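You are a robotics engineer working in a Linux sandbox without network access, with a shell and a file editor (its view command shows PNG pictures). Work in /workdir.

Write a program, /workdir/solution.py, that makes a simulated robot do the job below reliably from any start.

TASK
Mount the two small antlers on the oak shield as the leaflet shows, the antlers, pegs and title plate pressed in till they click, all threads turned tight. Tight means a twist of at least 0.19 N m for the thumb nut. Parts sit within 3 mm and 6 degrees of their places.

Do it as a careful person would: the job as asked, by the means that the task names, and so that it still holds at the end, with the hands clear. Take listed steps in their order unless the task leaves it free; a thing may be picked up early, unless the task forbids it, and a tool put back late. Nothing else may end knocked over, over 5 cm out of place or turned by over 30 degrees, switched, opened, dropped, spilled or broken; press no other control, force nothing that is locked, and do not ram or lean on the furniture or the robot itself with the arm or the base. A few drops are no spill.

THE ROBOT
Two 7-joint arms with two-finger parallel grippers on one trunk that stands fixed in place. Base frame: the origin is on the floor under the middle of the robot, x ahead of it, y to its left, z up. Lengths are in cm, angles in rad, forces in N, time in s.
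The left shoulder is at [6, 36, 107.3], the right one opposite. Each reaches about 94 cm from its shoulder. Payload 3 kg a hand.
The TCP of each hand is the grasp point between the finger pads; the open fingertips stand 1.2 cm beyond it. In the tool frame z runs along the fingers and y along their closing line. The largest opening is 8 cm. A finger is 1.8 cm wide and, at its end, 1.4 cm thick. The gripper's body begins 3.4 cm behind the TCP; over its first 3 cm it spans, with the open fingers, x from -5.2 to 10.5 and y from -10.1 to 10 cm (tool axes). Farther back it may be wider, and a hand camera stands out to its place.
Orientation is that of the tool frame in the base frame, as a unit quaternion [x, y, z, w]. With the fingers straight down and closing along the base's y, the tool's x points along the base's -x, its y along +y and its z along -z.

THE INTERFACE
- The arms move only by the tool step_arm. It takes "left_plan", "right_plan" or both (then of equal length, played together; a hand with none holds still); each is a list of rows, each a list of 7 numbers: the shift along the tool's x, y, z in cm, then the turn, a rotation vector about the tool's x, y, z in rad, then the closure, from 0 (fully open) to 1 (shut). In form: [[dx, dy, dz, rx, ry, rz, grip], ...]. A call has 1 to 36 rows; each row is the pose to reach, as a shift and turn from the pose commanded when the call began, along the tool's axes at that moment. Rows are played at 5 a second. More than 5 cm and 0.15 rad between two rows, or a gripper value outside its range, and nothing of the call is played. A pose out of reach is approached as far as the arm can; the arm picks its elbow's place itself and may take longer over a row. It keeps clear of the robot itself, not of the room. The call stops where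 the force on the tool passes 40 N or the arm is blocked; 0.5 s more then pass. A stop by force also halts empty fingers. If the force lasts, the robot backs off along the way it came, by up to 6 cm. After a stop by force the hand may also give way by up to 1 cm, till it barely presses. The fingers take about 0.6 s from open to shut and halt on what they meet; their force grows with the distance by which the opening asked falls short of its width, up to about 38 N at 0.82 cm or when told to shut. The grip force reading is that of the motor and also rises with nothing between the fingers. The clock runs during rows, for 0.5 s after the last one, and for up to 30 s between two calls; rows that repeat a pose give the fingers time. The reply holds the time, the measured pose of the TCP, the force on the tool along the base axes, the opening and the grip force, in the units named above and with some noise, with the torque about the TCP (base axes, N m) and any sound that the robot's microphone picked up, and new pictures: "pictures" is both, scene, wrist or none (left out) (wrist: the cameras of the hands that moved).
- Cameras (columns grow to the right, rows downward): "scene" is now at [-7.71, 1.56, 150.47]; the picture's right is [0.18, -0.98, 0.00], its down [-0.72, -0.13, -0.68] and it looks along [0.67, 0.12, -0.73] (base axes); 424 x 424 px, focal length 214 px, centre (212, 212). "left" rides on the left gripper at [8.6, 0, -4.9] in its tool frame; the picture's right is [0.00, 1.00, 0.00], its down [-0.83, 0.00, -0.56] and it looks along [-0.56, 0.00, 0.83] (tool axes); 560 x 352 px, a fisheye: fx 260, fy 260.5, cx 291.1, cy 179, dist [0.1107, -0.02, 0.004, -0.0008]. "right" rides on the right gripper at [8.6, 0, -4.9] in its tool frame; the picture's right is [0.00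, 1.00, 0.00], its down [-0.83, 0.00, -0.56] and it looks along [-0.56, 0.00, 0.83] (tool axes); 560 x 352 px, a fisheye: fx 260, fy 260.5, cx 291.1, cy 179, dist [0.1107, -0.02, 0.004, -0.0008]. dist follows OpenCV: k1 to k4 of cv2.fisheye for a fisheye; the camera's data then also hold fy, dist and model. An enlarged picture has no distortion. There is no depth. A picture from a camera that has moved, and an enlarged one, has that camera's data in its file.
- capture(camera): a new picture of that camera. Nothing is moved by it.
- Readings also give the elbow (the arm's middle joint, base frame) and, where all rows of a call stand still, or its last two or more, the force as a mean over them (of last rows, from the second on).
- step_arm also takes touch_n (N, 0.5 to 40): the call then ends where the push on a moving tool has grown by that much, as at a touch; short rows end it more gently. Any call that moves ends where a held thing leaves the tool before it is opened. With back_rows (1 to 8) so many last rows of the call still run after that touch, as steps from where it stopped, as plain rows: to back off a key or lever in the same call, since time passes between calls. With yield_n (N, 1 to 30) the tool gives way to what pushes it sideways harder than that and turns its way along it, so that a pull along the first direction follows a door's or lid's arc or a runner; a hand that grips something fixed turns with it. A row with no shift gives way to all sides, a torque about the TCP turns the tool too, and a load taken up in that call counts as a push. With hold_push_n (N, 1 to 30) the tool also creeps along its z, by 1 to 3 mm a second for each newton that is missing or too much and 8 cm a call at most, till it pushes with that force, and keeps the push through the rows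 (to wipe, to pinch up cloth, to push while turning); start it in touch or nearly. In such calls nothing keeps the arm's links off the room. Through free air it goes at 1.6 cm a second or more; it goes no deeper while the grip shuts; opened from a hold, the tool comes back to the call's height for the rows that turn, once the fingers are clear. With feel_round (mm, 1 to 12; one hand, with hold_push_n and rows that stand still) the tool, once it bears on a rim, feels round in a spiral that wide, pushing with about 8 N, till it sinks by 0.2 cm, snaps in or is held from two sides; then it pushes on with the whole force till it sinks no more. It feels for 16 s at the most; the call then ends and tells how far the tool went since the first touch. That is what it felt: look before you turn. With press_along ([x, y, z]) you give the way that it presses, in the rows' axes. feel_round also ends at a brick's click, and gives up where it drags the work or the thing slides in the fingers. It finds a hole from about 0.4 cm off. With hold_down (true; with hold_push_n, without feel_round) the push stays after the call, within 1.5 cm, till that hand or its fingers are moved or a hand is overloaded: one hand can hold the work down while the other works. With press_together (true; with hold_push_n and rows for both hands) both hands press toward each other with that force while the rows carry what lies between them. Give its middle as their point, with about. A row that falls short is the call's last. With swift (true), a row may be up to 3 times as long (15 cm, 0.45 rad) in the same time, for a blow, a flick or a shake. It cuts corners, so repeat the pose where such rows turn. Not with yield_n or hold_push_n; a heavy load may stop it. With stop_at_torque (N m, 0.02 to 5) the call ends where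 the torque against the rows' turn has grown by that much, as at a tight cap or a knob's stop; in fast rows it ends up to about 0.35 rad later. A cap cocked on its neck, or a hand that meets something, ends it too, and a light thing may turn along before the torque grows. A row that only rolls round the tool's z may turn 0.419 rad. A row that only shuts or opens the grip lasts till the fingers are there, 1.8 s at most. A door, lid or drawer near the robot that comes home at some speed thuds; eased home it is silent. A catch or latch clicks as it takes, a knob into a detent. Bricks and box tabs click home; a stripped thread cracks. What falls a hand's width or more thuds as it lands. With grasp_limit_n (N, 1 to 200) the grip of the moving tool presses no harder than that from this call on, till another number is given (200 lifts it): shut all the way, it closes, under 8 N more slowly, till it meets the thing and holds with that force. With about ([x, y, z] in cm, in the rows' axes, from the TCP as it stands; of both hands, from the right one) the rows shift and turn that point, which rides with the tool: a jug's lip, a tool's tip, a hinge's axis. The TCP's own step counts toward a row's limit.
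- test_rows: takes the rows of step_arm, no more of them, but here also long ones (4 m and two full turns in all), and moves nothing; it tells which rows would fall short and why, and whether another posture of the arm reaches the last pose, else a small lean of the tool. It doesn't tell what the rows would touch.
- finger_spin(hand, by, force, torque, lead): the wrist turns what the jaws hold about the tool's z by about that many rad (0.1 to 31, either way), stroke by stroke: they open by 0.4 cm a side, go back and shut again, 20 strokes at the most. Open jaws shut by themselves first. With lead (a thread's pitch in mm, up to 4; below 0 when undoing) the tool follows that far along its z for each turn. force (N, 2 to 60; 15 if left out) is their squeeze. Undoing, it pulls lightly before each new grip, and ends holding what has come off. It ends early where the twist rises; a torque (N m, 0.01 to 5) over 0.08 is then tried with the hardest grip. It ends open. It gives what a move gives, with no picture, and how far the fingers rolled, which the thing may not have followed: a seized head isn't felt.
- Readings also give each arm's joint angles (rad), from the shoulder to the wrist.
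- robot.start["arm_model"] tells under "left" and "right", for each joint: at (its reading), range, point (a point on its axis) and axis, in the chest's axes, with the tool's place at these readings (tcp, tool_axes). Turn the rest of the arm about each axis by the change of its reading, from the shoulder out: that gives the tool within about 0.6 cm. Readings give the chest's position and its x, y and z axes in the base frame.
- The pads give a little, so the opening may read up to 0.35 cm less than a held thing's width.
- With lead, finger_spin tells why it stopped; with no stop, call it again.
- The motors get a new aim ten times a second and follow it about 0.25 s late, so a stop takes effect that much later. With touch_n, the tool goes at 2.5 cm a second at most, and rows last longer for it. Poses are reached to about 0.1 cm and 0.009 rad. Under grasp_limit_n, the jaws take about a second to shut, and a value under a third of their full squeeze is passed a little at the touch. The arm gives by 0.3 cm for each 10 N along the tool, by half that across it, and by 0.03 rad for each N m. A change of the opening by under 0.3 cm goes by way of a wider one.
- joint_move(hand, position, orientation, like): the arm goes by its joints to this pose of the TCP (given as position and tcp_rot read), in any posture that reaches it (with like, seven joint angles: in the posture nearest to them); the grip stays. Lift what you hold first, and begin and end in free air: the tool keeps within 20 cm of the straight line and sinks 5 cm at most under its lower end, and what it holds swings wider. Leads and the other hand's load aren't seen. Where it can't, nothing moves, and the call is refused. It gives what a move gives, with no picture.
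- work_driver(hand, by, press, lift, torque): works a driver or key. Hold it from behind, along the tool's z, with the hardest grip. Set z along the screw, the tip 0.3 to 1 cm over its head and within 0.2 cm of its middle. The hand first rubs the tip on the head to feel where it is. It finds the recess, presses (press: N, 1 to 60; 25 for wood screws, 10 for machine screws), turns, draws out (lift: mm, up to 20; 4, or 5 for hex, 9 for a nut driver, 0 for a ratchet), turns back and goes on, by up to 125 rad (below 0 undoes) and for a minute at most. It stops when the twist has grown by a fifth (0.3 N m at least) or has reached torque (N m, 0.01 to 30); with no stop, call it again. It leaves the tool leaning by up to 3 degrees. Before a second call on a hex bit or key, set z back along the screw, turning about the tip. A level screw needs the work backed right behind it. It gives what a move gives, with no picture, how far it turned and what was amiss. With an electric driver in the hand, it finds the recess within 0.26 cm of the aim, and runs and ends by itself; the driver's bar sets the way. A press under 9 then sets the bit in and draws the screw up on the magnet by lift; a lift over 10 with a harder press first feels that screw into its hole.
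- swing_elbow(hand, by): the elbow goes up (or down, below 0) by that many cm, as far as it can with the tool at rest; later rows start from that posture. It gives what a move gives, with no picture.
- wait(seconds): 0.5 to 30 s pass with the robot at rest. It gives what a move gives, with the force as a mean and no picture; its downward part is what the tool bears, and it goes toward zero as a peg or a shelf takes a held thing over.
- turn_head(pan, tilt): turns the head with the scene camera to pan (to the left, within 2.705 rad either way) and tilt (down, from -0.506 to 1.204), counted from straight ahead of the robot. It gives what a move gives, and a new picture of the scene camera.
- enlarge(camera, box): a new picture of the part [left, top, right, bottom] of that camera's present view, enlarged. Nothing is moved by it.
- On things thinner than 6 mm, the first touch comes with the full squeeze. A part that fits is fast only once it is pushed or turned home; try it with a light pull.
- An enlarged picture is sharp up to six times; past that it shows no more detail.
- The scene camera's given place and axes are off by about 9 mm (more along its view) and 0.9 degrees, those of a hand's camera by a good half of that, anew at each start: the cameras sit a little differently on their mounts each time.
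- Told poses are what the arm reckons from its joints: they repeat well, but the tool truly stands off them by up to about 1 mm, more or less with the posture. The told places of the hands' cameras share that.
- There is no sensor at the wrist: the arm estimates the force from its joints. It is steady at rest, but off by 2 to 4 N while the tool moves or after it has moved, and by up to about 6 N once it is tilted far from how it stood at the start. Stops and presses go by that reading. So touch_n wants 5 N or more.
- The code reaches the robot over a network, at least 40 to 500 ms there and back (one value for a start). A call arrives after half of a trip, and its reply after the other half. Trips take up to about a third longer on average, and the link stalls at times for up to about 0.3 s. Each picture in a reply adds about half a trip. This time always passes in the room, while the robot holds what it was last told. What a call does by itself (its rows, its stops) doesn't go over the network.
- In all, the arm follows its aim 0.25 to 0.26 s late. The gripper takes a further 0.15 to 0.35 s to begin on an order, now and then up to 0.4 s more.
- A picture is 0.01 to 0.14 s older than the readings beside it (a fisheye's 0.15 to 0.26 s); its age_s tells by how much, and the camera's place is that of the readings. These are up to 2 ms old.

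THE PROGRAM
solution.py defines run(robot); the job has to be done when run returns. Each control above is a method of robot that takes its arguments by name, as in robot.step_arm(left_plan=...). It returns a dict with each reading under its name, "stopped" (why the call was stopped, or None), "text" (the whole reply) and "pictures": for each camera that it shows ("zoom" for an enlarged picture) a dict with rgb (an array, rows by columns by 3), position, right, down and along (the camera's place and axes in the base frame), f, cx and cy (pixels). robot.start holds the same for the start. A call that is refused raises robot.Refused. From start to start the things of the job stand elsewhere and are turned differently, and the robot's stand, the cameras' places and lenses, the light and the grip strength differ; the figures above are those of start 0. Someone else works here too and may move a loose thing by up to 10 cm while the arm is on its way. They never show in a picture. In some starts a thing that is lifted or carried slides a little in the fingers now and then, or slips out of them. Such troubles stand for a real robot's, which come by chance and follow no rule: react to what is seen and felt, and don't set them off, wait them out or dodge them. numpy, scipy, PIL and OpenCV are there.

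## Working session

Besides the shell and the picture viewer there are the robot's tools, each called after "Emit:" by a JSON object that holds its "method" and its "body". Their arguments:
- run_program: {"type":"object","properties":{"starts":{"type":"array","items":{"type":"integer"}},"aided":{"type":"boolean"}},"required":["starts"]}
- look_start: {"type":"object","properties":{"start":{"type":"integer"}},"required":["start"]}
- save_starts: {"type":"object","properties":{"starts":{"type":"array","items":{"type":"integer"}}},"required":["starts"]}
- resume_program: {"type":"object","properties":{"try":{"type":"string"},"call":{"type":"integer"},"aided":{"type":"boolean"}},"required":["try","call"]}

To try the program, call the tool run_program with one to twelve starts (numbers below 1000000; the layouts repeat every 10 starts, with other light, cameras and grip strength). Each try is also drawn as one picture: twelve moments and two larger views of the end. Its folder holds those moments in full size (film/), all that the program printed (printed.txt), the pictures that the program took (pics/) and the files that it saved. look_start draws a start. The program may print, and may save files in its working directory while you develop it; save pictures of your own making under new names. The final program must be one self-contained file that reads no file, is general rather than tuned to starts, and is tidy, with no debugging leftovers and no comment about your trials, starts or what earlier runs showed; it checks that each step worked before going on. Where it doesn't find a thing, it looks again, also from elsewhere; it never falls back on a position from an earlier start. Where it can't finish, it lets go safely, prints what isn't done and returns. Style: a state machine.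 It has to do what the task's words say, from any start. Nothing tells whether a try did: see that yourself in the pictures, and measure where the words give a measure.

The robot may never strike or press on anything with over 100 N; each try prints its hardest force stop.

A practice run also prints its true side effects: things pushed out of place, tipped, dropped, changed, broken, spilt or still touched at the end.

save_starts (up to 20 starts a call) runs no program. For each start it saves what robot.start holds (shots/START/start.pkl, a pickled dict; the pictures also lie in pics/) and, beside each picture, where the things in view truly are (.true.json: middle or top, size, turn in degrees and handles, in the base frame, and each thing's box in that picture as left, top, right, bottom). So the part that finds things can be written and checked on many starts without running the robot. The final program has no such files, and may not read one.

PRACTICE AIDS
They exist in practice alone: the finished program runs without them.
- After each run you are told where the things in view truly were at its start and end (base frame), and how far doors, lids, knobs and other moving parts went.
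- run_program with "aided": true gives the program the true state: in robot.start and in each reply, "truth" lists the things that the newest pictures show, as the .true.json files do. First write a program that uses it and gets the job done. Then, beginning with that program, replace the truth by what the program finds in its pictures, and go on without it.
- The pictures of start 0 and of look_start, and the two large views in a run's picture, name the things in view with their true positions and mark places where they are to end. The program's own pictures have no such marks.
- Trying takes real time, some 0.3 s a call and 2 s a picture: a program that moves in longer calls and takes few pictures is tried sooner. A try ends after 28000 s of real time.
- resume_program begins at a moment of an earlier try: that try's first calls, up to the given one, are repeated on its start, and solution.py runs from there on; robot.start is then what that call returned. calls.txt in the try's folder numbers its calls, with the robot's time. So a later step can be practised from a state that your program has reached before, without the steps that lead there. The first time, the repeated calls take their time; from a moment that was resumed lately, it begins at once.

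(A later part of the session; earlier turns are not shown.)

```bash
cd /workdir/dev; cat s1_base.py s4_arm.py s6_bench.py
```

```text
import re
from functools import cached_property, lru_cache
from itertools import chain, islice, product

import numpy as np
import cv2
from numpy.linalg import norm
from scipy.interpolate import CubicSpline
from scipy.ndimage import distance_transform_edt, maximum_filter
from scipy.optimize import least_squares
from scipy.spatial import ConvexHull
from scipy.spatial.transform import Rotation

# ---------------------------------------------------------------- geometry

UP = np.array([0.0, 0.0, 1.0])
DOWN = np.diag([-1.0, 1.0, -1.0])


def unit(v):
    v = np.asarray(v, float)
    return v / np.maximum(norm(v, axis=-1, keepdims=True), 1e-12)


def rot(x=0.0, y=0.0, z=0.0):
    return cv2.Rodrigues(np.array([x, y, z], float))[0]


def rotvec(R):
    return Rotation.from_matrix(R).as_rotvec()


def frame(p=(0, 0, 0), R=np.eye(3)):
    T = np.eye(4)
    T[:3, :3], T[:3, 3] = R, p
    return T


def flat(x, y, z, yaw=0.0):
    return frame((x, y, z), rot(z=yaw))


def twist(v):
    return frame(v[:3], rot(*v[3:]))


def inv(T):
    return frame(-T[:3, :3].T @ T[:3, 3], T[:3, :3].T)


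def apply(T, P):
    return np.asarray(P, float) @ T[:3, :3].T + T[:3, 3]


def shifted(T, d):
    return frame(T[:3, 3] + np.asarray(d, float), T[:3, :3])


def backed(hand, by):
    return hand @ flat(0, 0, -by)


def yaw_of(T):
    return float(np.arctan2(T[1, 0], T[0, 0]))


def tilt_of(T):
    return float(np.arccos(np.clip(T[2, 2], -1, 1)))


def lying(T, z):
    """The pose T made level at the height z."""
    return flat(T[0, 3], T[1, 3], z, yaw_of(T))


def wrap(a):
    return (a + np.pi) % (2 * np.pi) - np.pi


def swing(a, b):
    """The smallest rotation that takes direction a to direction b."""
    axis = np.cross(a, b)
    return rot(*(unit(axis) * np.arctan2(norm(axis), np.dot(a, b))))


def gap(A, B):
    """Distance and angle between two poses."""
    return norm(A[:3, 3] - B[:3, 3]), norm(rotvec(A[:3, :3].T @ B[:3, :3]))


# ---------------------------------------------------------------- arms

def hand_pose(p, yaw, lean=(0.0, 0.0, 0.0)):
    """The tool pointing down with its camera behind it, seen along yaw, then turned by lean."""
    return frame(p, rot(*lean) @ rot(z=yaw) @ DOWN)


class Arm:
    """One arm with its gripper and camera."""

    def __init__(self, robot, side, reply):
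        self.robot, self.side = robot, side
        self.sign = 1 if side == 'left' else -1
        self.shoulder = np.array(reply['chest position']) + [6.0, 36.0 * self.sign, 0.0]
        self.camera = Camera()
        self.grip = 0.0
        self.load = None            # the thing that it holds
        self.grasp = None           # the tool's pose in the frame of that thing
        self.clicked = False        # whether a catch was heard to take, and not to give since
        self.read(reply)

    @property
    def pose(self):
        return shifted(self.told, self.camera.rise * UP)

    def read(self, reply):
        side = self.side
        if side + '_position' in reply:
            self.told = frame(reply[side + '_position'], Rotation.from_quat(reply[side + '_tcp_rot']).as_matrix())
            self.width = reply[side + '_width']
            self.wound = self.sign * (reply[side + '_joint angles'][6] + np.pi / 4)
        for sound in re.findall(r'\b(snap|click|pop)\b', ' '.join(re.findall('heard:.*', reply['text']))):
            self.clicked = sound != 'pop'
        if self.load:
            self.load.pose = self.pose @ inv(self.grasp)
            if 'left the tool' in reply['text']:
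                self.load = None
        return reply

    def hold(self, thing, T):
        """Notes that the thing, which stands at T, is in the hand."""
        self.load, self.grasp, thing.pose = thing, inv(T) @ self.pose, T

    def bearing(self, p, z):
        """The yaw at which a hand at p that points along z has its wrist in the middle of its range."""
        angle = np.arctan2(p[..., 1] - self.shoulder[1], p[..., 0] - self.shoulder[0])
        return angle - self.sign * np.pi / 4 + z[..., 0] * np.sin(angle) - z[..., 1] * np.cos(angle)

    def roll(self, T):
        x, z = T[..., :3, 0], T[..., :3, 2]
        back = x - (z - UP) * x[..., 2:] / np.minimum(z[..., 2:] - 1, -1e-6)
        return wrap(np.arctan2(-back[..., 1], -back[..., 0]) - self.bearing(T[..., :3, 3], z))

    def wrist(self, T):
        """The middle of the wrist for tool poses, and the axis that it bends about."""
        z = T[..., :3, 2]
        flange = T[..., :3, 3] - 20.7 * z
        axis = unit(np.cross(z, self.shoulder - flange))
        return flange + 8.8 * np.cross(axis, z), axis

    def strain(self, T, most=0.95):
        """How awkward tool poses are: infinite where they are out of reach or lean by more than most."""
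        lean = np.arccos(np.clip(-T[..., 2, 2], -1, 1))
        roll = np.abs(self.roll(T)) + 0.7 * np.maximum(lean - 0.8, 0)
        stretch = norm(self.wrist(T)[0] - self.shoulder, axis=-1)
        cost = (2.5 * lean ** 2 + np.interp(stretch, [68.5, 71.0, 71.65], [0, 0.7, 5])
                + np.interp(roll, [0, 2.4, 2.7, 3.08], [0, 0.1, 0.5, 4]))
        return np.where((lean < most) & (roll < 3.08) & (stretch < 71.65), cost, np.inf)

    def way(self, poses, pace):
        """Poses on the way through the given ones, each of which is repeated, with the wrist kept in its range."""
        way, roll = [self.pose], self.wound
        for B in poses:
            A = way[-1]
            lean_a, lean_b = (rotvec(swing(-UP, T[:3, 2])) for T in (A, B))
            start = roll + wrap(self.roll(A) - roll)
            shift, turn = gap(A, B)
            roll = start + wrap(self.roll(B) - start) if turn < 0.4 else self.roll(B)
            n = int(max(shift / pace, 1.1 * max(turn, abs(roll - start)) / 0.14)) + 1
            while True:
                leg = [A]
                for t in np.arange(1, n + 1) / n:
                    p, lean = A[:3, 3] + t * (B[:3, 3] - A[:3, 3]), lean_a + t * (lean_b - lean_a)
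                    leg.append(hand_pose(p, start + t * (roll - start) + self.bearing(p, -rot(*lean)[:, 2]), lean))
                if max(gap(a, b)[1] for a, b in zip(leg, leg[1:])) < 0.14:
                    break
                n += 1 + n // 8
            way += leg[1:] + [B]
        return way[1:]

    def rows(self, way):
        steps = [inv(self.pose) @ T for T in way]
        return [[*map(float, S[:3, 3]), *map(float, rotvec(S[:3, :3])), float(self.grip)] for S in steps]

    def play(self, rows, **options):
        return self.read(self.robot.step_arm(**{self.side + '_plan': rows}, **options))

    def go(self, *poses, pace=4.0, **options):
        """Moves through the poses, by pace cm a row."""
        way = self.way(poses, pace)
        while True:
            n = 1
            while n < min(36, len(way)) and gap(self.pose, way[n])[1] < 2.4:
                n += 1
            now, way = way[:n], way[n:]
            reply = self.play(self.rows(now), **options)
            if reply['stopped'] or not way:
                return reply

    def settle(self, T):
        """Moves to a pose nearby and takes out what the arm falls short."""
        reply = self.go(T, pace=2.0)
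        shift, turn = gap(self.pose, T)
        if not reply['stopped'] and (shift > 0.025 or turn > 0.004):
            reply = self.go(T)
        return reply

    def aim_jaws(self, width):
        """Sets the opening for the moves to come."""
        self.grip = float(np.clip(1 - width / 8.0, 0, 1))

    def jaws(self, width, force=200.0):
        self.aim_jaws(width)
        return self.play(self.rows([self.pose] * 2), grasp_limit_n=force)

    def feel(self, force, width):
        """Pushes straight down and feels round for a hole, in a spiral of that many mm."""
        down = [float(v) for v in -self.pose[2, :3]]
        return self.play(self.rows([self.pose] * 3), hold_push_n=force, feel_round=width, press_along=down)

    def push(self, force, sway=0.0):
        """Pushes straight down for a moment, while the hand goes once round a circle of the radius sway."""
        down = [float(v) for v in -self.pose[2, :3]]
        way = [shifted(self.pose, step) for step in level(circle(sway, n=6), 0)] + [self.pose] * 2
        return self.play(self.rows(way), hold_push_n=force, press_along=down)

    def spin(self, by, torque):
        reply = self.read(self.robot.finger_spin(hand=self.side, by=by, force=20, torque=torque, lead=1.0))
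        self.aim_jaws(self.width)
        return reply

    def look(self):
        load = [(self.load.shape, inv(self.grasp))] if self.load else []
        reply = self.read(self.robot.capture(camera=self.side))
        return View(reply['pictures'][self.side], self.camera, self.width, load)


# ---------------------------------------------------------------- the bench

KIT = ['shield', 'board', 'block', 'forked antler', 'three-point antler', 'pad', 'cover', 'tray', 'plate',
       'collar', 'collar', 'nut', 'nut', 'washer', 'washer', 'peg', 'peg', 'peg']     # large things first
GOOD = 0.62         # the share of a thing's edges that must agree with a picture


class Trouble(Exception):
    """A step did not go as it should."""


class Thing:
    def __init__(self, kind):
        self.kind, self.shape = kind, SHAPES[kind]
        self.pose = None            # where it was last seen
        self.known = False          # whether it is taken to be there still
        self.seat = None            # its pose on the shield, once it is mounted
        self.legible = 0.0          # how many good views say that it is not half a turn round from its pose

    @property
    def middle(self):
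        return apply(self.pose, self.shape.middle)

    def read(self, view):
        """Turns its pose half round if its face says so, and tells whether it did."""
        if self.kind not in READERS or unit(view.pose[:3, 3] - self.middle) @ self.pose[:3, 2] < 0.5:
            return False
        self.legible += READERS[self.kind](view, self.pose)
        if self.legible >= 0:
            return False
        self.pose, self.legible = self.pose @ flat(0, 0, 0, np.pi), -self.legible
        return True


class Bench:
    """The arms, and what is known of the things on the table."""

    def __init__(self, robot):
        self.arms = [Arm(robot, side, robot.start) for side in ('left', 'right')]
        self.things = [Thing(kind) for kind in KIT]
        self.shield, self.board = self.things[:2]
        self.table = AREA

    def covers(self, *but):
        but = [*but, *(arm.load for arm in self.arms)]
        return [(thing.shape, thing.pose) for thing in self.things if thing.known and thing not in but]

    def room(self, *but, floor=0.0):
        return Room(self.covers(*but), self.table[1, 0], floor)

    def airspace(self):
        """The room for long moves, which stay over anything that may have been put in the way unseen."""
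        return self.room(floor=6.0 if self.shield.known else 15.0)

    def mounted(self):
        return [thing for thing in self.things if thing.seat is not None]

    def loose(self):
        return [thing for thing in self.things if thing.seat is None and thing.kind in PARTS]

    def put(self, thing, T):
        thing.pose, thing.known = T, True
        for part in self.mounted() if thing is self.shield else ():
            part.pose = T @ part.seat

    # moving

    def lifts(self, arm, room, hands):
        """How far the hand with its load has to rise from each of some poses to be well clear."""
        lifts = room.hand_lifts(arm, hands, np.full(len(hands), min(arm.width, 8.0)), 3.0, (1.6,))[0]
        if arm.load:
            held = apply(inv(arm.grasp), arm.load.shape.body)
            lifts = np.maximum(lifts, room.lift(np.array([apply(T, held) for T in hands]), 2.0))
        return lifts + 1.5

    def travel(self, arm, goal):
        """Brings the hand over all that stands in the way to the pose goal, with the other hand out of the way."""
        for other in self.arms:
            if other is not arm:
                self.park(other)
        self.cruise(arm, goal)

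    def cruise(self, arm, goal):
        way = np.array([arm.pose] + arm.way([goal], 2.0))
        lifts = self.lifts(arm, self.airspace() if norm((goal - arm.pose)[:2, 3]) > 4 else self.room(), way)
        height = (way[:, 2, 3] + lifts).max()
        corners = [shifted(T, max(height - T[2, 3], 0) * UP) for T in (arm.pose, goal)] if lifts.max() > 0 else []
        stops = [T for T, end in zip(corners, (arm.pose, goal)) if gap(T, end)[0] > 0.1]
        stopped = arm.go(*stops, goal, pace=3.0 if arm.load else 4.5)['stopped']
        if stopped:
            raise Trouble(stopped)
        if gap(arm.pose, goal)[0] > 0.3 or gap(arm.pose, goal)[1] > 0.03:
            arm.settle(goal)

    def park(self, arm):
        home = hand_pose(arm.shoulder + [36.0, 0.0, -4.0], 0.0)
        if gap(arm.pose, home)[0] > 3:
            self.cruise(arm, home)

    def peer(self, arm, point, distance, yaw, lean=0.0):
        """A picture of the point from that far off, the hand turned to yaw and leaning as much as its reach asks."""
        side, room = np.cross(unit((point - arm.shoulder) * [1, 1, 0]), UP), self.airspace()
        for turn, more in product((0.0, 0.4, -0.4), (0.0, 0.15, 0.3, 0.45, 0.6)):
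            T = hand_pose((0, 0, 0), yaw + turn, min(lean + more, 0.7) * side)
            T = shifted(T, point - apply(T @ MOUNT, [0, 0, distance]))
            T = shifted(T, max(self.lifts(arm, room, T[None]).item(), 0) * UP)
            if arm.strain(T) < 2.5:
                if not arm.load:
                    arm.aim_jaws(8.0)
                self.travel(arm, T)
                return [arm.look()]
        return []

    def circle_round(self, arm, point, distance, turns):
        """Pictures of a point from several sides, each taken when it is asked for."""
        for turn in turns:
            yield from self.peer(arm, point, distance, arm.bearing(point, -UP) + turn)

    # seeing

    def match(self, thing, T, views, span, sigma, step=0.2, pivot=None):
        riders = self.mounted() if thing is self.shield else []
        covers = self.covers(thing, *riders)
        covers += [finger for arm in self.arms if arm.load is thing for finger in fingers(arm.pose, arm.width)]
        return fit(thing.shape, T, views, span, sigma, pivot, covers, step, [(part.shape, part.seat) for part in riders])

    def locate(self, thing, view):
        """Measures anew where a thing lies that is about where it was; tells whether the view shows it."""
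        shield = thing is self.shield
        turn = 0.0 if not thing.shape.turns and tilt_of(thing.pose) < 0.3 else 0.05 + 0.3 / thing.shape.radius
        tilt = 0.004 if shield else 0.04 if 'antler' in thing.kind else 0.015
        sigma = [0.5, 0.5, 0.04, tilt, tilt, turn]
        best = self.match(thing, thing.pose, [view], [0.3, 0.3, 0, 0, 0, 0.2 * turn], sigma)
        if best.match < 0.7:
            wide = self.match(thing, thing.pose, [view], [1.6, 1.6, 0, 0, 0, 1.5 * turn], sigma)
            best = wide if wide.match > best.match + 0.05 else best
        if best.match < (0.48 if shield else GOOD) or best.seen < 0.2:
            return False
        self.put(thing, lying(best.pose, TABLE) if shield else best.pose)
        return True

    def find(self, thing, scan, anyhow=False):
        """Looks for a thing in a scan, lying as usual or anyhow; tells whether it is there."""
        shape, shield = thing.shape, thing is self.shield
        covers = self.covers(thing, *(self.mounted() if shield else ()))
        reach, turn = 2.4 if shield else 0.8, 0.12 * (shape.turns > 0 or anyhow)
        if thing.kind == 'tray':
            guesses = [(0.5, flat(*sheet.pose[:2, 3], TABLE, yaw_of(sheet.pose)) @ flat(0, y, 0))
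                       for sheet in self.things if sheet.kind in ('pad', 'cover') and sheet.known for y in (-4.5, 4.5)]
        else:
            guesses = scan.guesses(shape, covers, shape.ups if anyhow else shape.ups[:1],
                                   (0, 1.6) if thing.kind in ('pad', 'cover') else (0,), 8 if anyhow else 4)
        if shield:
            guesses += [(score, shifted(thing.pose, apply(T, shape.middle) - thing.middle)) for score, T in guesses[:3]]
        found = []
        for score, T in guesses:
            points = apply(T, spread(shape.body, 20))
            views = sorted(scan.views, key=lambda view: -view.shows(points, covers).mean() * view.scale(T[:3, 3]))[:4]
            best = self.match(thing, T, views, [reach, reach, 0, 0, 0, turn], [1, 1, 0.05, 0.01, 0.01, 0.2], 0.25)
            if thing.kind in PARTS and (anyhow or thing.kind == 'plate' or 'antler' in thing.kind):
                free = self.match(thing, best.pose, views, [0.6, 0.6, 0.9, 0, 0, 0], [1, 1, 0.6, 0.1, 0.1, 0.2], 0.25)
                if anyhow and free.match < 0.85:
                    free = self.match(thing, free.pose, views, [0.3, 0.3, 0.3, 0.3, 0.3, 0], [1, 1, 1, 0.3, 0.3, 0.3], 0.25)
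                best = free if free.match > best.match + 0.03 else best
            if best.match > (0.48 if shield else GOOD) and best.seen > 0.3:
                found.append((score + best.match, best.pose, views))
        if found:
            _, T, views = max(found, key=lambda entry: entry[0])
            self.put(thing, T if thing.kind in PARTS else lying(T, TABLE))
            thing.legible = 0.0
            for view in views:
                thing.read(view)
        return bool(found)

    def sweep(self, arm, turn=0.0):
        """Pictures of the arm's side of the table: a row from the near edge, then a row from farther out."""
        ys = arm.shoulder[1] + np.array([-22.0, 0.0, 22.0] if arm.sign > 0 else [40.0, 18.0])
        spots = [((71.0, y, TABLE), 36.0, turn, 0.0) for y in ys]
        spots += [((77.0, y, TABLE), 34.0, turn + np.pi, 0.5) for y in ys[::-1]]
        return [view for point, *rest in spots for view in self.peer(arm, np.array(point), *rest)]

    def sight(self, thing, views):
        """Finds a large flat thing in the view that shows it best; views disagree till their camera is checked."""
        fits = [self.match(thing, T, [view], [1.0, 1.0, 1.2, 0, 0, 0.1], [1, 1, 1, 0.02, 0.02, 0.2], 0.3)
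                for view in views for _, T in Scan([view], AREA).guesses(thing.shape, (), [UP], (0,), 3)]
        fits = [f for f in fits if f.seen > 0.6 and f.match > GOOD]
        if not fits:
            raise Trouble(f'no {thing.kind} is to be seen')
        self.put(thing, lying(max(fits, key=lambda f: f.match + 0.3 * f.seen).pose, TABLE))

    def adjust(self, arm, thing, views):
        """Finds how the arm's camera sits by looking at a flat thing from all round; gives the new views."""
        close = list(self.circle_round(arm, thing.middle, 20.0, (-2.3, -0.8, 0.7, 2.2)))
        for reach, lift in ((3.0, 2.0), (1.0, 0.5), (0.3, 0.0), (0.0, 0.0)):
            fits = [self.match(thing, thing.pose, [view], [reach, reach, lift, 0, 0, 0.015 * reach],
                               [1, 1, 1, 0.02, 0.02, 0.05], 0.3) for view in views + close]
            fits = [f for f in fits if f.seen > 0.5 and f.match > 0.5]
            if len(fits) < 4:
                raise Trouble(f'the {thing.kind} shows too badly to check the camera by')
            thing.pose = calibrate(arm.camera, [f.sights[0] for f in fits], thing.pose, not lift)
        if np.median([gap(f.pose, thing.pose)[0] for f in fits[-3:]]) > 0.2:
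            raise Trouble(f'the pictures of the {thing.kind} disagree')
        return close

    def survey(self, turn):
        """Sets up both cameras and finds all that can be seen."""
        views = []
        for thing in self.things:
            thing.known = False
        for arm, mark in zip(self.arms, (self.shield, self.board)):
            own = self.sweep(arm, turn)
            learn_table(arm.camera, own)
            self.sight(mark, own)
            views += own + self.adjust(arm, mark, own)
        self.table = Scan(views, AREA).table()
        scan = Scan(views, self.table + [[-1], [1]])
        for thing in self.things[2:]:
            self.find(thing, scan)

    def nearest_arm(self, point):
        return min(self.arms, key=lambda arm: norm(arm.shoulder - point) - 8 * arm.sign)

    def search(self, thing):
        """Looks for a missing thing: round where it was last seen, then all over the table, twice."""
        thing.known, bounds = False, self.table + [[-1], [1]]
        if thing.pose is not None:
            point = np.r_[np.clip(thing.middle[:2], *(self.table + [[4], [-4]])), TABLE + 1]
            views = list(self.circle_round(self.nearest_arm(point), point, 25.0, (2.0, 0.0, -2.0)))
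            if views and self.find(thing, Scan(views, np.clip(point[:2] + [[-24], [24]], *bounds)), True):
                return True
        for turn in (0.0, 1.3):
            if self.find(thing, Scan([view for arm in self.arms for view in self.sweep(arm, turn)], bounds), True):
                return True
        return False

    def study(self, thing):
        """Looks at a part from several sides till it is clear which way round it lies, if that matters and shows."""
        if thing.kind in READERS and tilt_of(thing.pose) < 1.0:
            views = self.circle_round(self.nearest_arm(thing.middle), thing.middle, 19.0, (0.0, 1.4, -1.4, 2.5, -2.5))
            while thing.legible < 3.0 and (view := next(views, None)):
                if self.locate(thing, view):
                    thing.read(view)

    def recheck(self, view, near):
        """Marks as missing the loose things beside the thing near that the view should show but does not."""
        for thing in self.loose():
            if thing.known and thing is not near and norm(thing.middle - near.middle) < 12 + thing.shape.radius:
                still = self.match(thing, thing.pose, [view], [0.4, 0.4, 0, 0, 0, 0], [0.5, 0.5, 0.1, 0.02, 0.02, 0.05])
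                thing.known = still.match > 0.35 or still.seen < 0.85
```

```bash
cd /workdir/dev; cat dbg.py mk.py t17.py off.py; cat s3b_scan.py
```

```text
# ---- debugging
import pickle, time, traceback
np.set_printoptions(precision=2,suppress=True,linewidth=200)
LOG=[]; OUT=[]; DBG={'tag':'','job':None}
KIND={'oak shield':'shield','backing pad':'pad','walnut block':'block','leather cover':'cover','thick washer':'washer','brass collar':'collar','thumb nut':'nut','title plate':'plate','hanging peg':'peg','forked antler':'forked antler','three-point antler':'three-point antler'}
_print=print
def note(*a): OUT.append(f"{DBG['R'].n:4d} "+' '.join(str(x) for x in a))
def print(*a): note('PRINT',*a); _print(DBG['R'].n,DBG['tag'],*[str(x)[:110] for x in a])
class Spy:
    def __init__(s,r): s.r=r; s.start=r.start; s.Refused=r.Refused; s.n=0; s.truth=r.start.get('truth'); s.last=r.start
    def __getattr__(s,name):
        f=getattr(s.r,name)
        def g(**k):
            j=DBG['job']
            r=f(**k); s.n+=1; s.last=r
            if r.get('truth'): s.truth=r['truth']
            for c,p in (r.get('pictures') or {}).items():
                h=k.get('camera',c); arm=[a for a in j.bench.arms if a.side==h][0]
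                q=dict(p); q['rgb']=cv2.imencode('.png',p['rgb'])[1]
                LOG.append(dict(n=s.n,cam=c,hand=h,pic=q,truth=r.get('truth'),tag=DBG['tag'],width=arm.width,fits=[],load=[(arm.load.kind,inv(arm.grasp))] if arm.load else []))
            if name in('step_arm','finger_spin'):
                h=k.get('hand') or ('left' if 'left_plan' in k else 'right'); o={a:b for a,b in k.items() if not a.endswith('_plan') and a not in('hand','press_along')}
                extra=[l for l in r['text'].split('\n') if not l.startswith(('left_','right_','chest','head','time','left joints','right joints','taken'))]
                if o or extra: note('   ',h[0],o,np.array(r[h+'_position']),'w',r[h+'_width'],'F',np.array(r[h+'_contact_force']),'Tz',r[h+'_ft_torque'][2],' | '.join(extra).replace('the commanded pose','cp').replace('the force on the tool changed by as much as was asked; cp now lies on the row\'s line, as far along as the tool got','TOUCH')[:230])
            return r
        return g
def snapshot(j):
    b=j.bench
    return dict(things=[(t.kind,t.pose,t.known,t.seat,t.legible) for t in b.things],table=b.table,cams=[(a.camera.fix,a.camera.table,a.camera.rise) for a in b.arms],steps=len(j.steps))
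SNAP={}
def _wrap_state(name):
    f=getattr(Job,name)
    def g(self,*a,**k):
        DBG['tag']=(self.steps[0][0][:6] if self.steps else 'end')+'.'+name; t=time.time()
        if name=='choose': SNAP[DBG['R'].n]=snapshot(self)
        note('==',DBG['tag'],'tries',self.tries,'t',DBG['R'].last.get('time'))
        r=f(self,*a,**k)
        if name=='survey': note('   cams',[(x.camera.fix[:3,3],np.degrees(rotvec(x.camera.fix[:3,:3])),round(x.camera.rise,2)) for x in self.bench.arms],'unknown',[t.kind for t in self.bench.things if not t.known])
        if name=='choose' and r==self.pick:
            p=self.plan; note('   plan',p.arm.side,round(p.cost,1),'w',round(p.width,2),'at',self.thing.pose[:3,3],'G',p.grasp[:3,3],p.grasp[:3,2],'spot',None if p.spot is None else p.spot[:3,3],round(time.time()-t,1),'s')
        return r
    g.__name__=name; setattr(Job,name,g)
for _n in 'survey choose draw pick set_down insert push_home release check screw done recover finish'.split(): _wrap_state(_n)
_fit=fit
def fit(shape,T,views,span,sigma,*a,**k):
    f=_fit(shape,T,views,span,sigma,*a,**k); kind=[n for n,s in SHAPES.items() if s is shape][0]
    if len(views)==1 and LOG and not DBG['tag'].endswith('survey'):
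        LOG[-1]['fits'].append((kind,T,f.pose,f.match,f.seen)); LOG[-1]['fix']=views[0].camera.fix
        c=apply(f.pose,shape.middle if kind!='shield' else [0,.77,3.5]); tr=[t for t in (LOG[-1]['truth'] or []) if KIND.get(t['name'])==kind]; e=''
        if tr and 'antler' not in kind:
            t=min(tr,key=lambda t:norm(np.array(t['centre'])-c)); e=f"err {c-t['centre']} tilt {np.degrees(tilt_of(f.pose)):.1f}/{t['tilt']}"
        note('      fit',kind,f'm{f.match:.2f} s{f.seen:.2f} d',apply(f.pose,shape.middle)-apply(T,shape.middle),np.degrees(rotvec(f.pose[:3,:3]@T[:3,:3].T)).round(1),e)
    elif len(views)>1: note('      multi',kind,f'm{f.match:.2f} s{f.seen:.2f}',f.pose[:3,3],f.pose[2,:3],round(np.degrees(yaw_of(f.pose))))
    return f
def run(robot):
    R=DBG['R']=Spy(robot); j=DBG['job']=Job(R); t=time.time()
    try:
        if RESUME:
            s=pickle.loads(RESUME); b=j.bench; b.table=s['table']; j.steps=[t for t in j.steps if not ONLY or t[0][:3] in ONLY]; j.steps=j.steps[len(j.steps)-s['steps']:]; j.surveyed=True
            for th,(k,p,kn,se,le) in zip(b.things,s['things']): th.pose,th.known,th.seat,th.legible=p,kn,se,le
            for a,(fx,tb,ri) in zip(b.arms,s['cams']): a.camera.fix,a.camera.table,a.camera.rise=fx,tb,ri; a.aim_jaws(a.width)
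            R.n=s['n']; j.survey=j.choose
        if ONLY: j.steps=[s for s in j.steps if s[0][:3] in ONLY]
        if STOP_AT:
            ch=j.choose
            def choose(): return None if j.steps and j.steps[0][0]==STOP_AT else ch()
            j.choose=choose
        j.run()
    except Exception: note(traceback.format_exc()); _print(traceback.format_exc()[-900:])
    finally:
        open('trace.txt','w').write('\n'.join(OUT)+'\n'); pickle.dump(LOG,open('log.pkl','wb')); pickle.dump(SNAP,open('snap.pkl','wb')); _print('real',round(time.time()-t),'pics',len(LOG))
"""mk.py [final | resume RUN N] [stop KIND]"""
import sys,glob,pickle,ast
a=sys.argv[1:]
src=''.join(open(f).read() for f in sorted(glob.glob('/workdir/dev/s[1-8]*_*.py')))
if 'final' not in a:
    res=None
    if 'resume' in a:
        i=a.index('resume'); S=pickle.load(open(f'/workdir/runs/{a[i+1]}/snap.pkl','rb')); n=int(a[i+2]); s=S[n]; s['n']=n; res=pickle.dumps(s)
    src+=f"\nRESUME={res!r}\nSTOP_AT={a[a.index('stop')+1] if 'stop' in a else None!r}\n"+open('/workdir/dev/dbg.py').read()
    src+=f"ONLY={a[a.index('only')+1].split(',') if 'only' in a else None!r}\n"
    if 'extra' in a: src+=open('/workdir/dev/'+a[a.index('extra')+1]).read()
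ast.parse(src); open('/workdir/solution.py','w').write(src)
from off import *
import time
st=pickle.load(open('/workdir/shots/3/start.pkl','rb'))
class R: start=st
S=pickle.load(open('/workdir/runs/018_start23/snap.pkl','rb')); s=S[min(S)]
def setup(kind):
    b=Bench(R); b.table=s['table']
    for th,(k,p,kn,se,le) in zip(b.things,s['things']): th.pose,th.known=p,kn
    for k,part in PARTS.items():
        if k==kind: break
        for th,seat in zip([t for t in b.things if t.kind==k],part.seats): th.seat=shifted(seat,-THREAD*UP) if k=='nut' else seat
    b.put(b.shield,b.shield.pose); return b
for kind in sys.argv[1].split(','):
    kind=[k for k in PARTS if k.startswith(kind)][0]; sh=SHAPES[kind]; t=time.time(); G=grasps_of(kind,True); print(kind,len(G.costs),round(time.time()-t,1))
    b=setup(kind); th=[t for t in b.things if t.kind==kind][0]; seat=b.shield.pose@PARTS[kind].seats[0]
    for u in sh.ups:
        for xy in ((82,52),(76,-24)):
            T=flat(*xy,74,float(sys.argv[2]))@sh.resting(u); T=shifted(T,(np.r_[xy,0]-apply(T,sh.middle))*[1,1,0]); out=[]
            held=None
            for step in range(6):
                t=time.time(); p=plan_part(b.arms,b.room(th),b.table,kind,T,seat,held); held=None
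                if not p: out.append(f'NONE {time.time()-t:.0f}s'); break
                le=lambda T:int(np.degrees(np.arccos(-T[2,2])))
                out.append(f"{p.arm.side[0]} {'hand' if p.then else 'seat' if p.spot is None else 'relay'} c{p.cost:.1f} G{p.grasp[:3,3].round(1)} {time.time()-t:.0f}s")
                if p.then: out.append(f"at {(p.spot@p.grasp)[:3,3].round()} leans {le(p.spot@p.grasp)} {le(p.spot@p.then.grasp)} G{p.then.grasp[:3,3].round(1)}")
                if p.spot is None: break
                if p.then: held=(p.then.arm,Grasps([p.then.grasp],[p.then.width],[0])); T=p.spot; continue
                out.append(f'-> {p.spot[2,:3].round(1)} {p.spot[:2,3].round()} lean {le(p.spot@p.grasp)}')
                T=p.spot
            print('  ',np.round(u,1),xy,' | '.join(out),flush=True)
"""offline helpers"""
import sys,pickle,glob,os
sys.path.insert(0,'/workdir/dev')
import numpy as np
np.set_printoptions(precision=3,suppress=True,linewidth=170)
for f in sorted(glob.glob('/workdir/dev/s[1-8]*_*.py')): exec(compile(open(f).read(),f,'exec'))
from mont import mont
def bright(im): 
    im=im.astype(np.float32); return (255*np.clip(im/np.percentile(im,99.7),0,1)**0.75).astype(np.uint8)
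def draw(view,items,crop=None,zoom=1,covers=()):
    im=bright(view.rgb); im=cv2.resize(im,None,fx=zoom,fy=zoom,interpolation=cv2.INTER_CUBIC); U=[]
    for shape,T in items:
        sg=Sight(view,shape,T,covers); sg.place(T,T); uv,n=sg.uv,sg.normal; U.append(uv)
        if not len(uv): continue
        off,tr=view.find_edges(uv,n,2.5)
        for u,o,t in zip(uv,off,tr): cv2.circle(im,tuple(int(a) for a in np.round(((u+.5)*zoom-.5)*4)),3,(0,255,255) if t>.5 and abs(o)<1.5 else (255,0,0),-1,cv2.LINE_AA,2)
    if crop and sum(map(len,U)):
        U=np.vstack(U)*zoom; c=(U.min(0)+U.max(0))/2; h=(U.max(0)-U.min(0)).max()*0.6
        im=im[max(0,int(c[1]-h)):int(c[1]+h),max(0,int(c[0]-h)):int(c[0]+h)]
    return im

KIND={'oak shield':'shield','backing pad':'pad','walnut block':'block','leather cover':'cover','thick washer':'washer','brass collar':'collar','thumb nut':'nut','title plate':'plate','hanging peg':'peg','drilled parts board':'board','forked antler':'forked antler','three-point antler':'three-point antler'}
def true_pose(t):
    k=KIND[t['name']]; y=np.radians(t['yaw']); c=t['centre']
    if k=='shield': return flat(c[0],c[1],74,y)@flat(0,-.77,0)
    if 'antler' in k:
        if t['tilt']>20:
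            return flat(c[0]-(4.475 if k[0]=='f' else 4.45),c[1]+(6.35 if k[0]=='f' else -6.32),74,y)@frame((0,0,1.67),rot(y=-0.288*(-1 if k[0]=='f' else 1))@rot(x=-0.779))
        return None
    return flat(c[0],c[1],c[2]-t['size'][2]/2 if k!='board' else 74,y)
def load(run):
    log=pickle.load(open(f'/workdir/runs/{run}/log.pkl','rb')); cams={'left':Camera(),'right':Camera()}
    V=[]; truth={}
    for e in log:
        if e['hand'] not in cams: continue
        v=View(e['pic'],cams[e['hand']],e.get('width') or 8.0); v.hand=e['hand']; v.tag=e['tag']; v.truth=e.get('truth'); V.append(v)
        for t in e.get('truth') or []:
            if t['name'] in KIND: truth[(t['name'],round(t['centre'][0]),round(t['centre'][1]))]=t
    return V,cams,list(truth.values())
def poses(tr):
    P=[(KIND[t['name']],true_pose(t)) for t in tr if 'board' not in t['name']]
    w=max([T[:2,3] for n,T in P if n=='washer'],key=lambda p:p[1]); c=min([T[:2,3] for n,T in P if n=='collar'],key=lambda p:p[1])
    y=np.arctan2(*(c-w)[::-1]); P.append(('board',flat(*w,74,y)@flat(9.95,2.8,0)))
    a=[T for n,T in P if n=='pad'][0]; b=[T for n,T in P if n=='cover'][0]
    P.append(('tray',flat(*(a[:2,3]+b[:2,3])/2,74,yaw_of(a))@flat(0,-.17,0)))
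    return P


# ---------------------------------------------------------------- finding things

AREA = np.array([[48.0, -36.0], [108.0, 80.0]])     # the corners of the place where things are looked for
CELL = 0.4
LAYERS = 26


def learn_table(camera, views):
    """The table's colour is that of the bluer part of what the views show at the table's height."""
    points = level(grid(*AREA, 1.0), TABLE)
    tints = np.vstack([view.pick(view.tint, view.project(points[view.shows(points)])) for view in views])
    blue = np.median(tints[tints[:, 0] < np.percentile(tints[:, 0], 40)], 0)
    camera.table = np.median(tints[norm(tints[:, :2] - blue[:2], axis=1) < 0.12], 0)


def relief(covers, xy, margin=0.0):
    """The height of the highest of the (shape, pose) pairs, or of the table, over places xy."""
    return np.max([np.full(len(xy), TABLE)] + [shape.heights(T, xy, margin)[1] for shape, T in covers], 0)


class Scan:
    """Views laid over a grid of cells above the table, in which things show by their colours."""

    def __init__(self, views, box):
        self.views, self.box = views, box
        self.xy = grid(*box, CELL)
        self.pixels = {}

    def layer(self, k):
        """For each view, the pixel of each cell of a layer, or -1."""
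        if k not in self.pixels:
            self.pixels[k] = []
            for view in self.views:
                uv = view.project(level(self.xy, TABLE + CELL * k))
                index = np.rint(uv[:, 1]) * view.size[0] + np.rint(uv[:, 0])
                self.pixels[k].append(np.where(view.within(uv, 6), index, -1).astype(np.int32))
        return self.pixels[k]

    def fuse(self, colour, covers):
        """Gives a function that tells how well cells have the colour at heights z: 0 to 1, or 0.4 if hidden."""
        images = [(view.likeness(colour).ravel(), view.skyline(covers).ravel()) for view in self.views]
        layers = np.full((LAYERS, self.xy[..., 0].size), np.nan, np.float32)

        def read(cells, z):
            index = np.clip(np.rint((z - TABLE) / CELL), 0, LAYERS - 1).astype(int)
            for k in np.flatnonzero(np.bincount(index.ravel(), minlength=LAYERS) * np.isnan(layers[:, 0])):
                total, count = 0.004, 0.01
                for (like, sky), at in zip(images, self.layer(k)):
                    shown = (at >= 0) & (sky[at] < TABLE + CELL * k + 0.01)
                    total, count = total + like[at] * shown, count + shown
                layers[k] = total / count
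            return layers[index, cells]
        return read

    def cells(self, xy):
        q = np.clip(np.rint((xy - self.box[0]) / CELL), 0, np.array(self.xy.shape[:2]) - 1).astype(int)
        return q[..., 0] * self.xy.shape[1] + q[..., 1]

    def table(self):
        """The corners of the bare part of the table, which ends at the back where the leaflet stands."""
        bare = self.fuse('table', ())(self.cells(self.xy), np.full(self.xy.shape[:2], TABLE)) > 0.6
        x, y = self.xy[:, 0, 0], self.xy[0, :, 1]
        rows, columns = x[bare.sum(1) * CELL > 20], y[bare.sum(0) * CELL > 10]
        backs = [x[np.flatnonzero(column)[-1]] for column in bare.T if column.sum() * CELL > 10]
        return np.array([[rows[0], columns[0]], [np.percentile(backs, 20), columns[-1]]])

    def guesses(self, shape, covers, ups, lifts, count):
        """The likeliest poses of a shape that lies on the table or on the covers, or by lifts higher."""
        read = self.fuse(shape.colour, covers)
        ground = relief(covers, self.xy.reshape(-1, 2))
        stride = 1 + int(shape.radius / 7)
        places = self.xy[::stride, ::stride].reshape(-1, 2)
        found = []
        for up in ups:
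            rest = shape.resting(up)
            inner, outer = shape.stencil(rest)
            anchor = inner[np.argmin(norm(inner[:, :2] - inner[:, :2].mean(0), axis=1))].copy()
            rest = shifted(rest, [-anchor[0], -anchor[1], 0])
            inner[:, :2] -= anchor[:2]
            outer[:, :2] -= anchor[:2]
            turns = shape.turns if abs(rest[2, 2]) > 0.999 else 1
            n = int(2 * np.pi * norm(inner[:, :2], axis=1).max() / (2 * stride * CELL) / turns) + 1 if turns else 1
            at = self.cells(places)
            likely = np.max([read(at, ground[at] + anchor[2] + h) for h in (0, 0.8, 1.6, 2.4)], 0)
            centres = spread(places[likely > 0.42], 5000)
            for yaw in np.arange(n) * 2 * np.pi / n / max(turns, 1) if len(centres) else ():
                R = rot(z=yaw)[:2, :2]
                on, off = (self.cells(centres[:, None] + points[:, :2] @ R.T) for points in (inner, outer))
                base = np.maximum(np.sort(ground[on] - inner[:, 3], axis=1)[:, -3:][:, :1], TABLE)
                for z in (base + lift for lift in lifts):
                    score = read(on, z + inner[:, 2]).mean(1) - read(off, z + outer[:, 2]).mean(1)
                    found += [(score[i], centres[i], z[i, 0], yaw, rest) for i in np.argsort(-score)[:60]]
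        best = []
        for score, centre, z, yaw, rest in sorted(found, key=lambda guess: -guess[0])[:300]:
            T = flat(*centre, z, yaw) @ rest
            if score > 0.15 and len(best) < count and all(shape.apart(T, other) > 1.8 for _, other in best):
                best.append((score, T))
        return best
```

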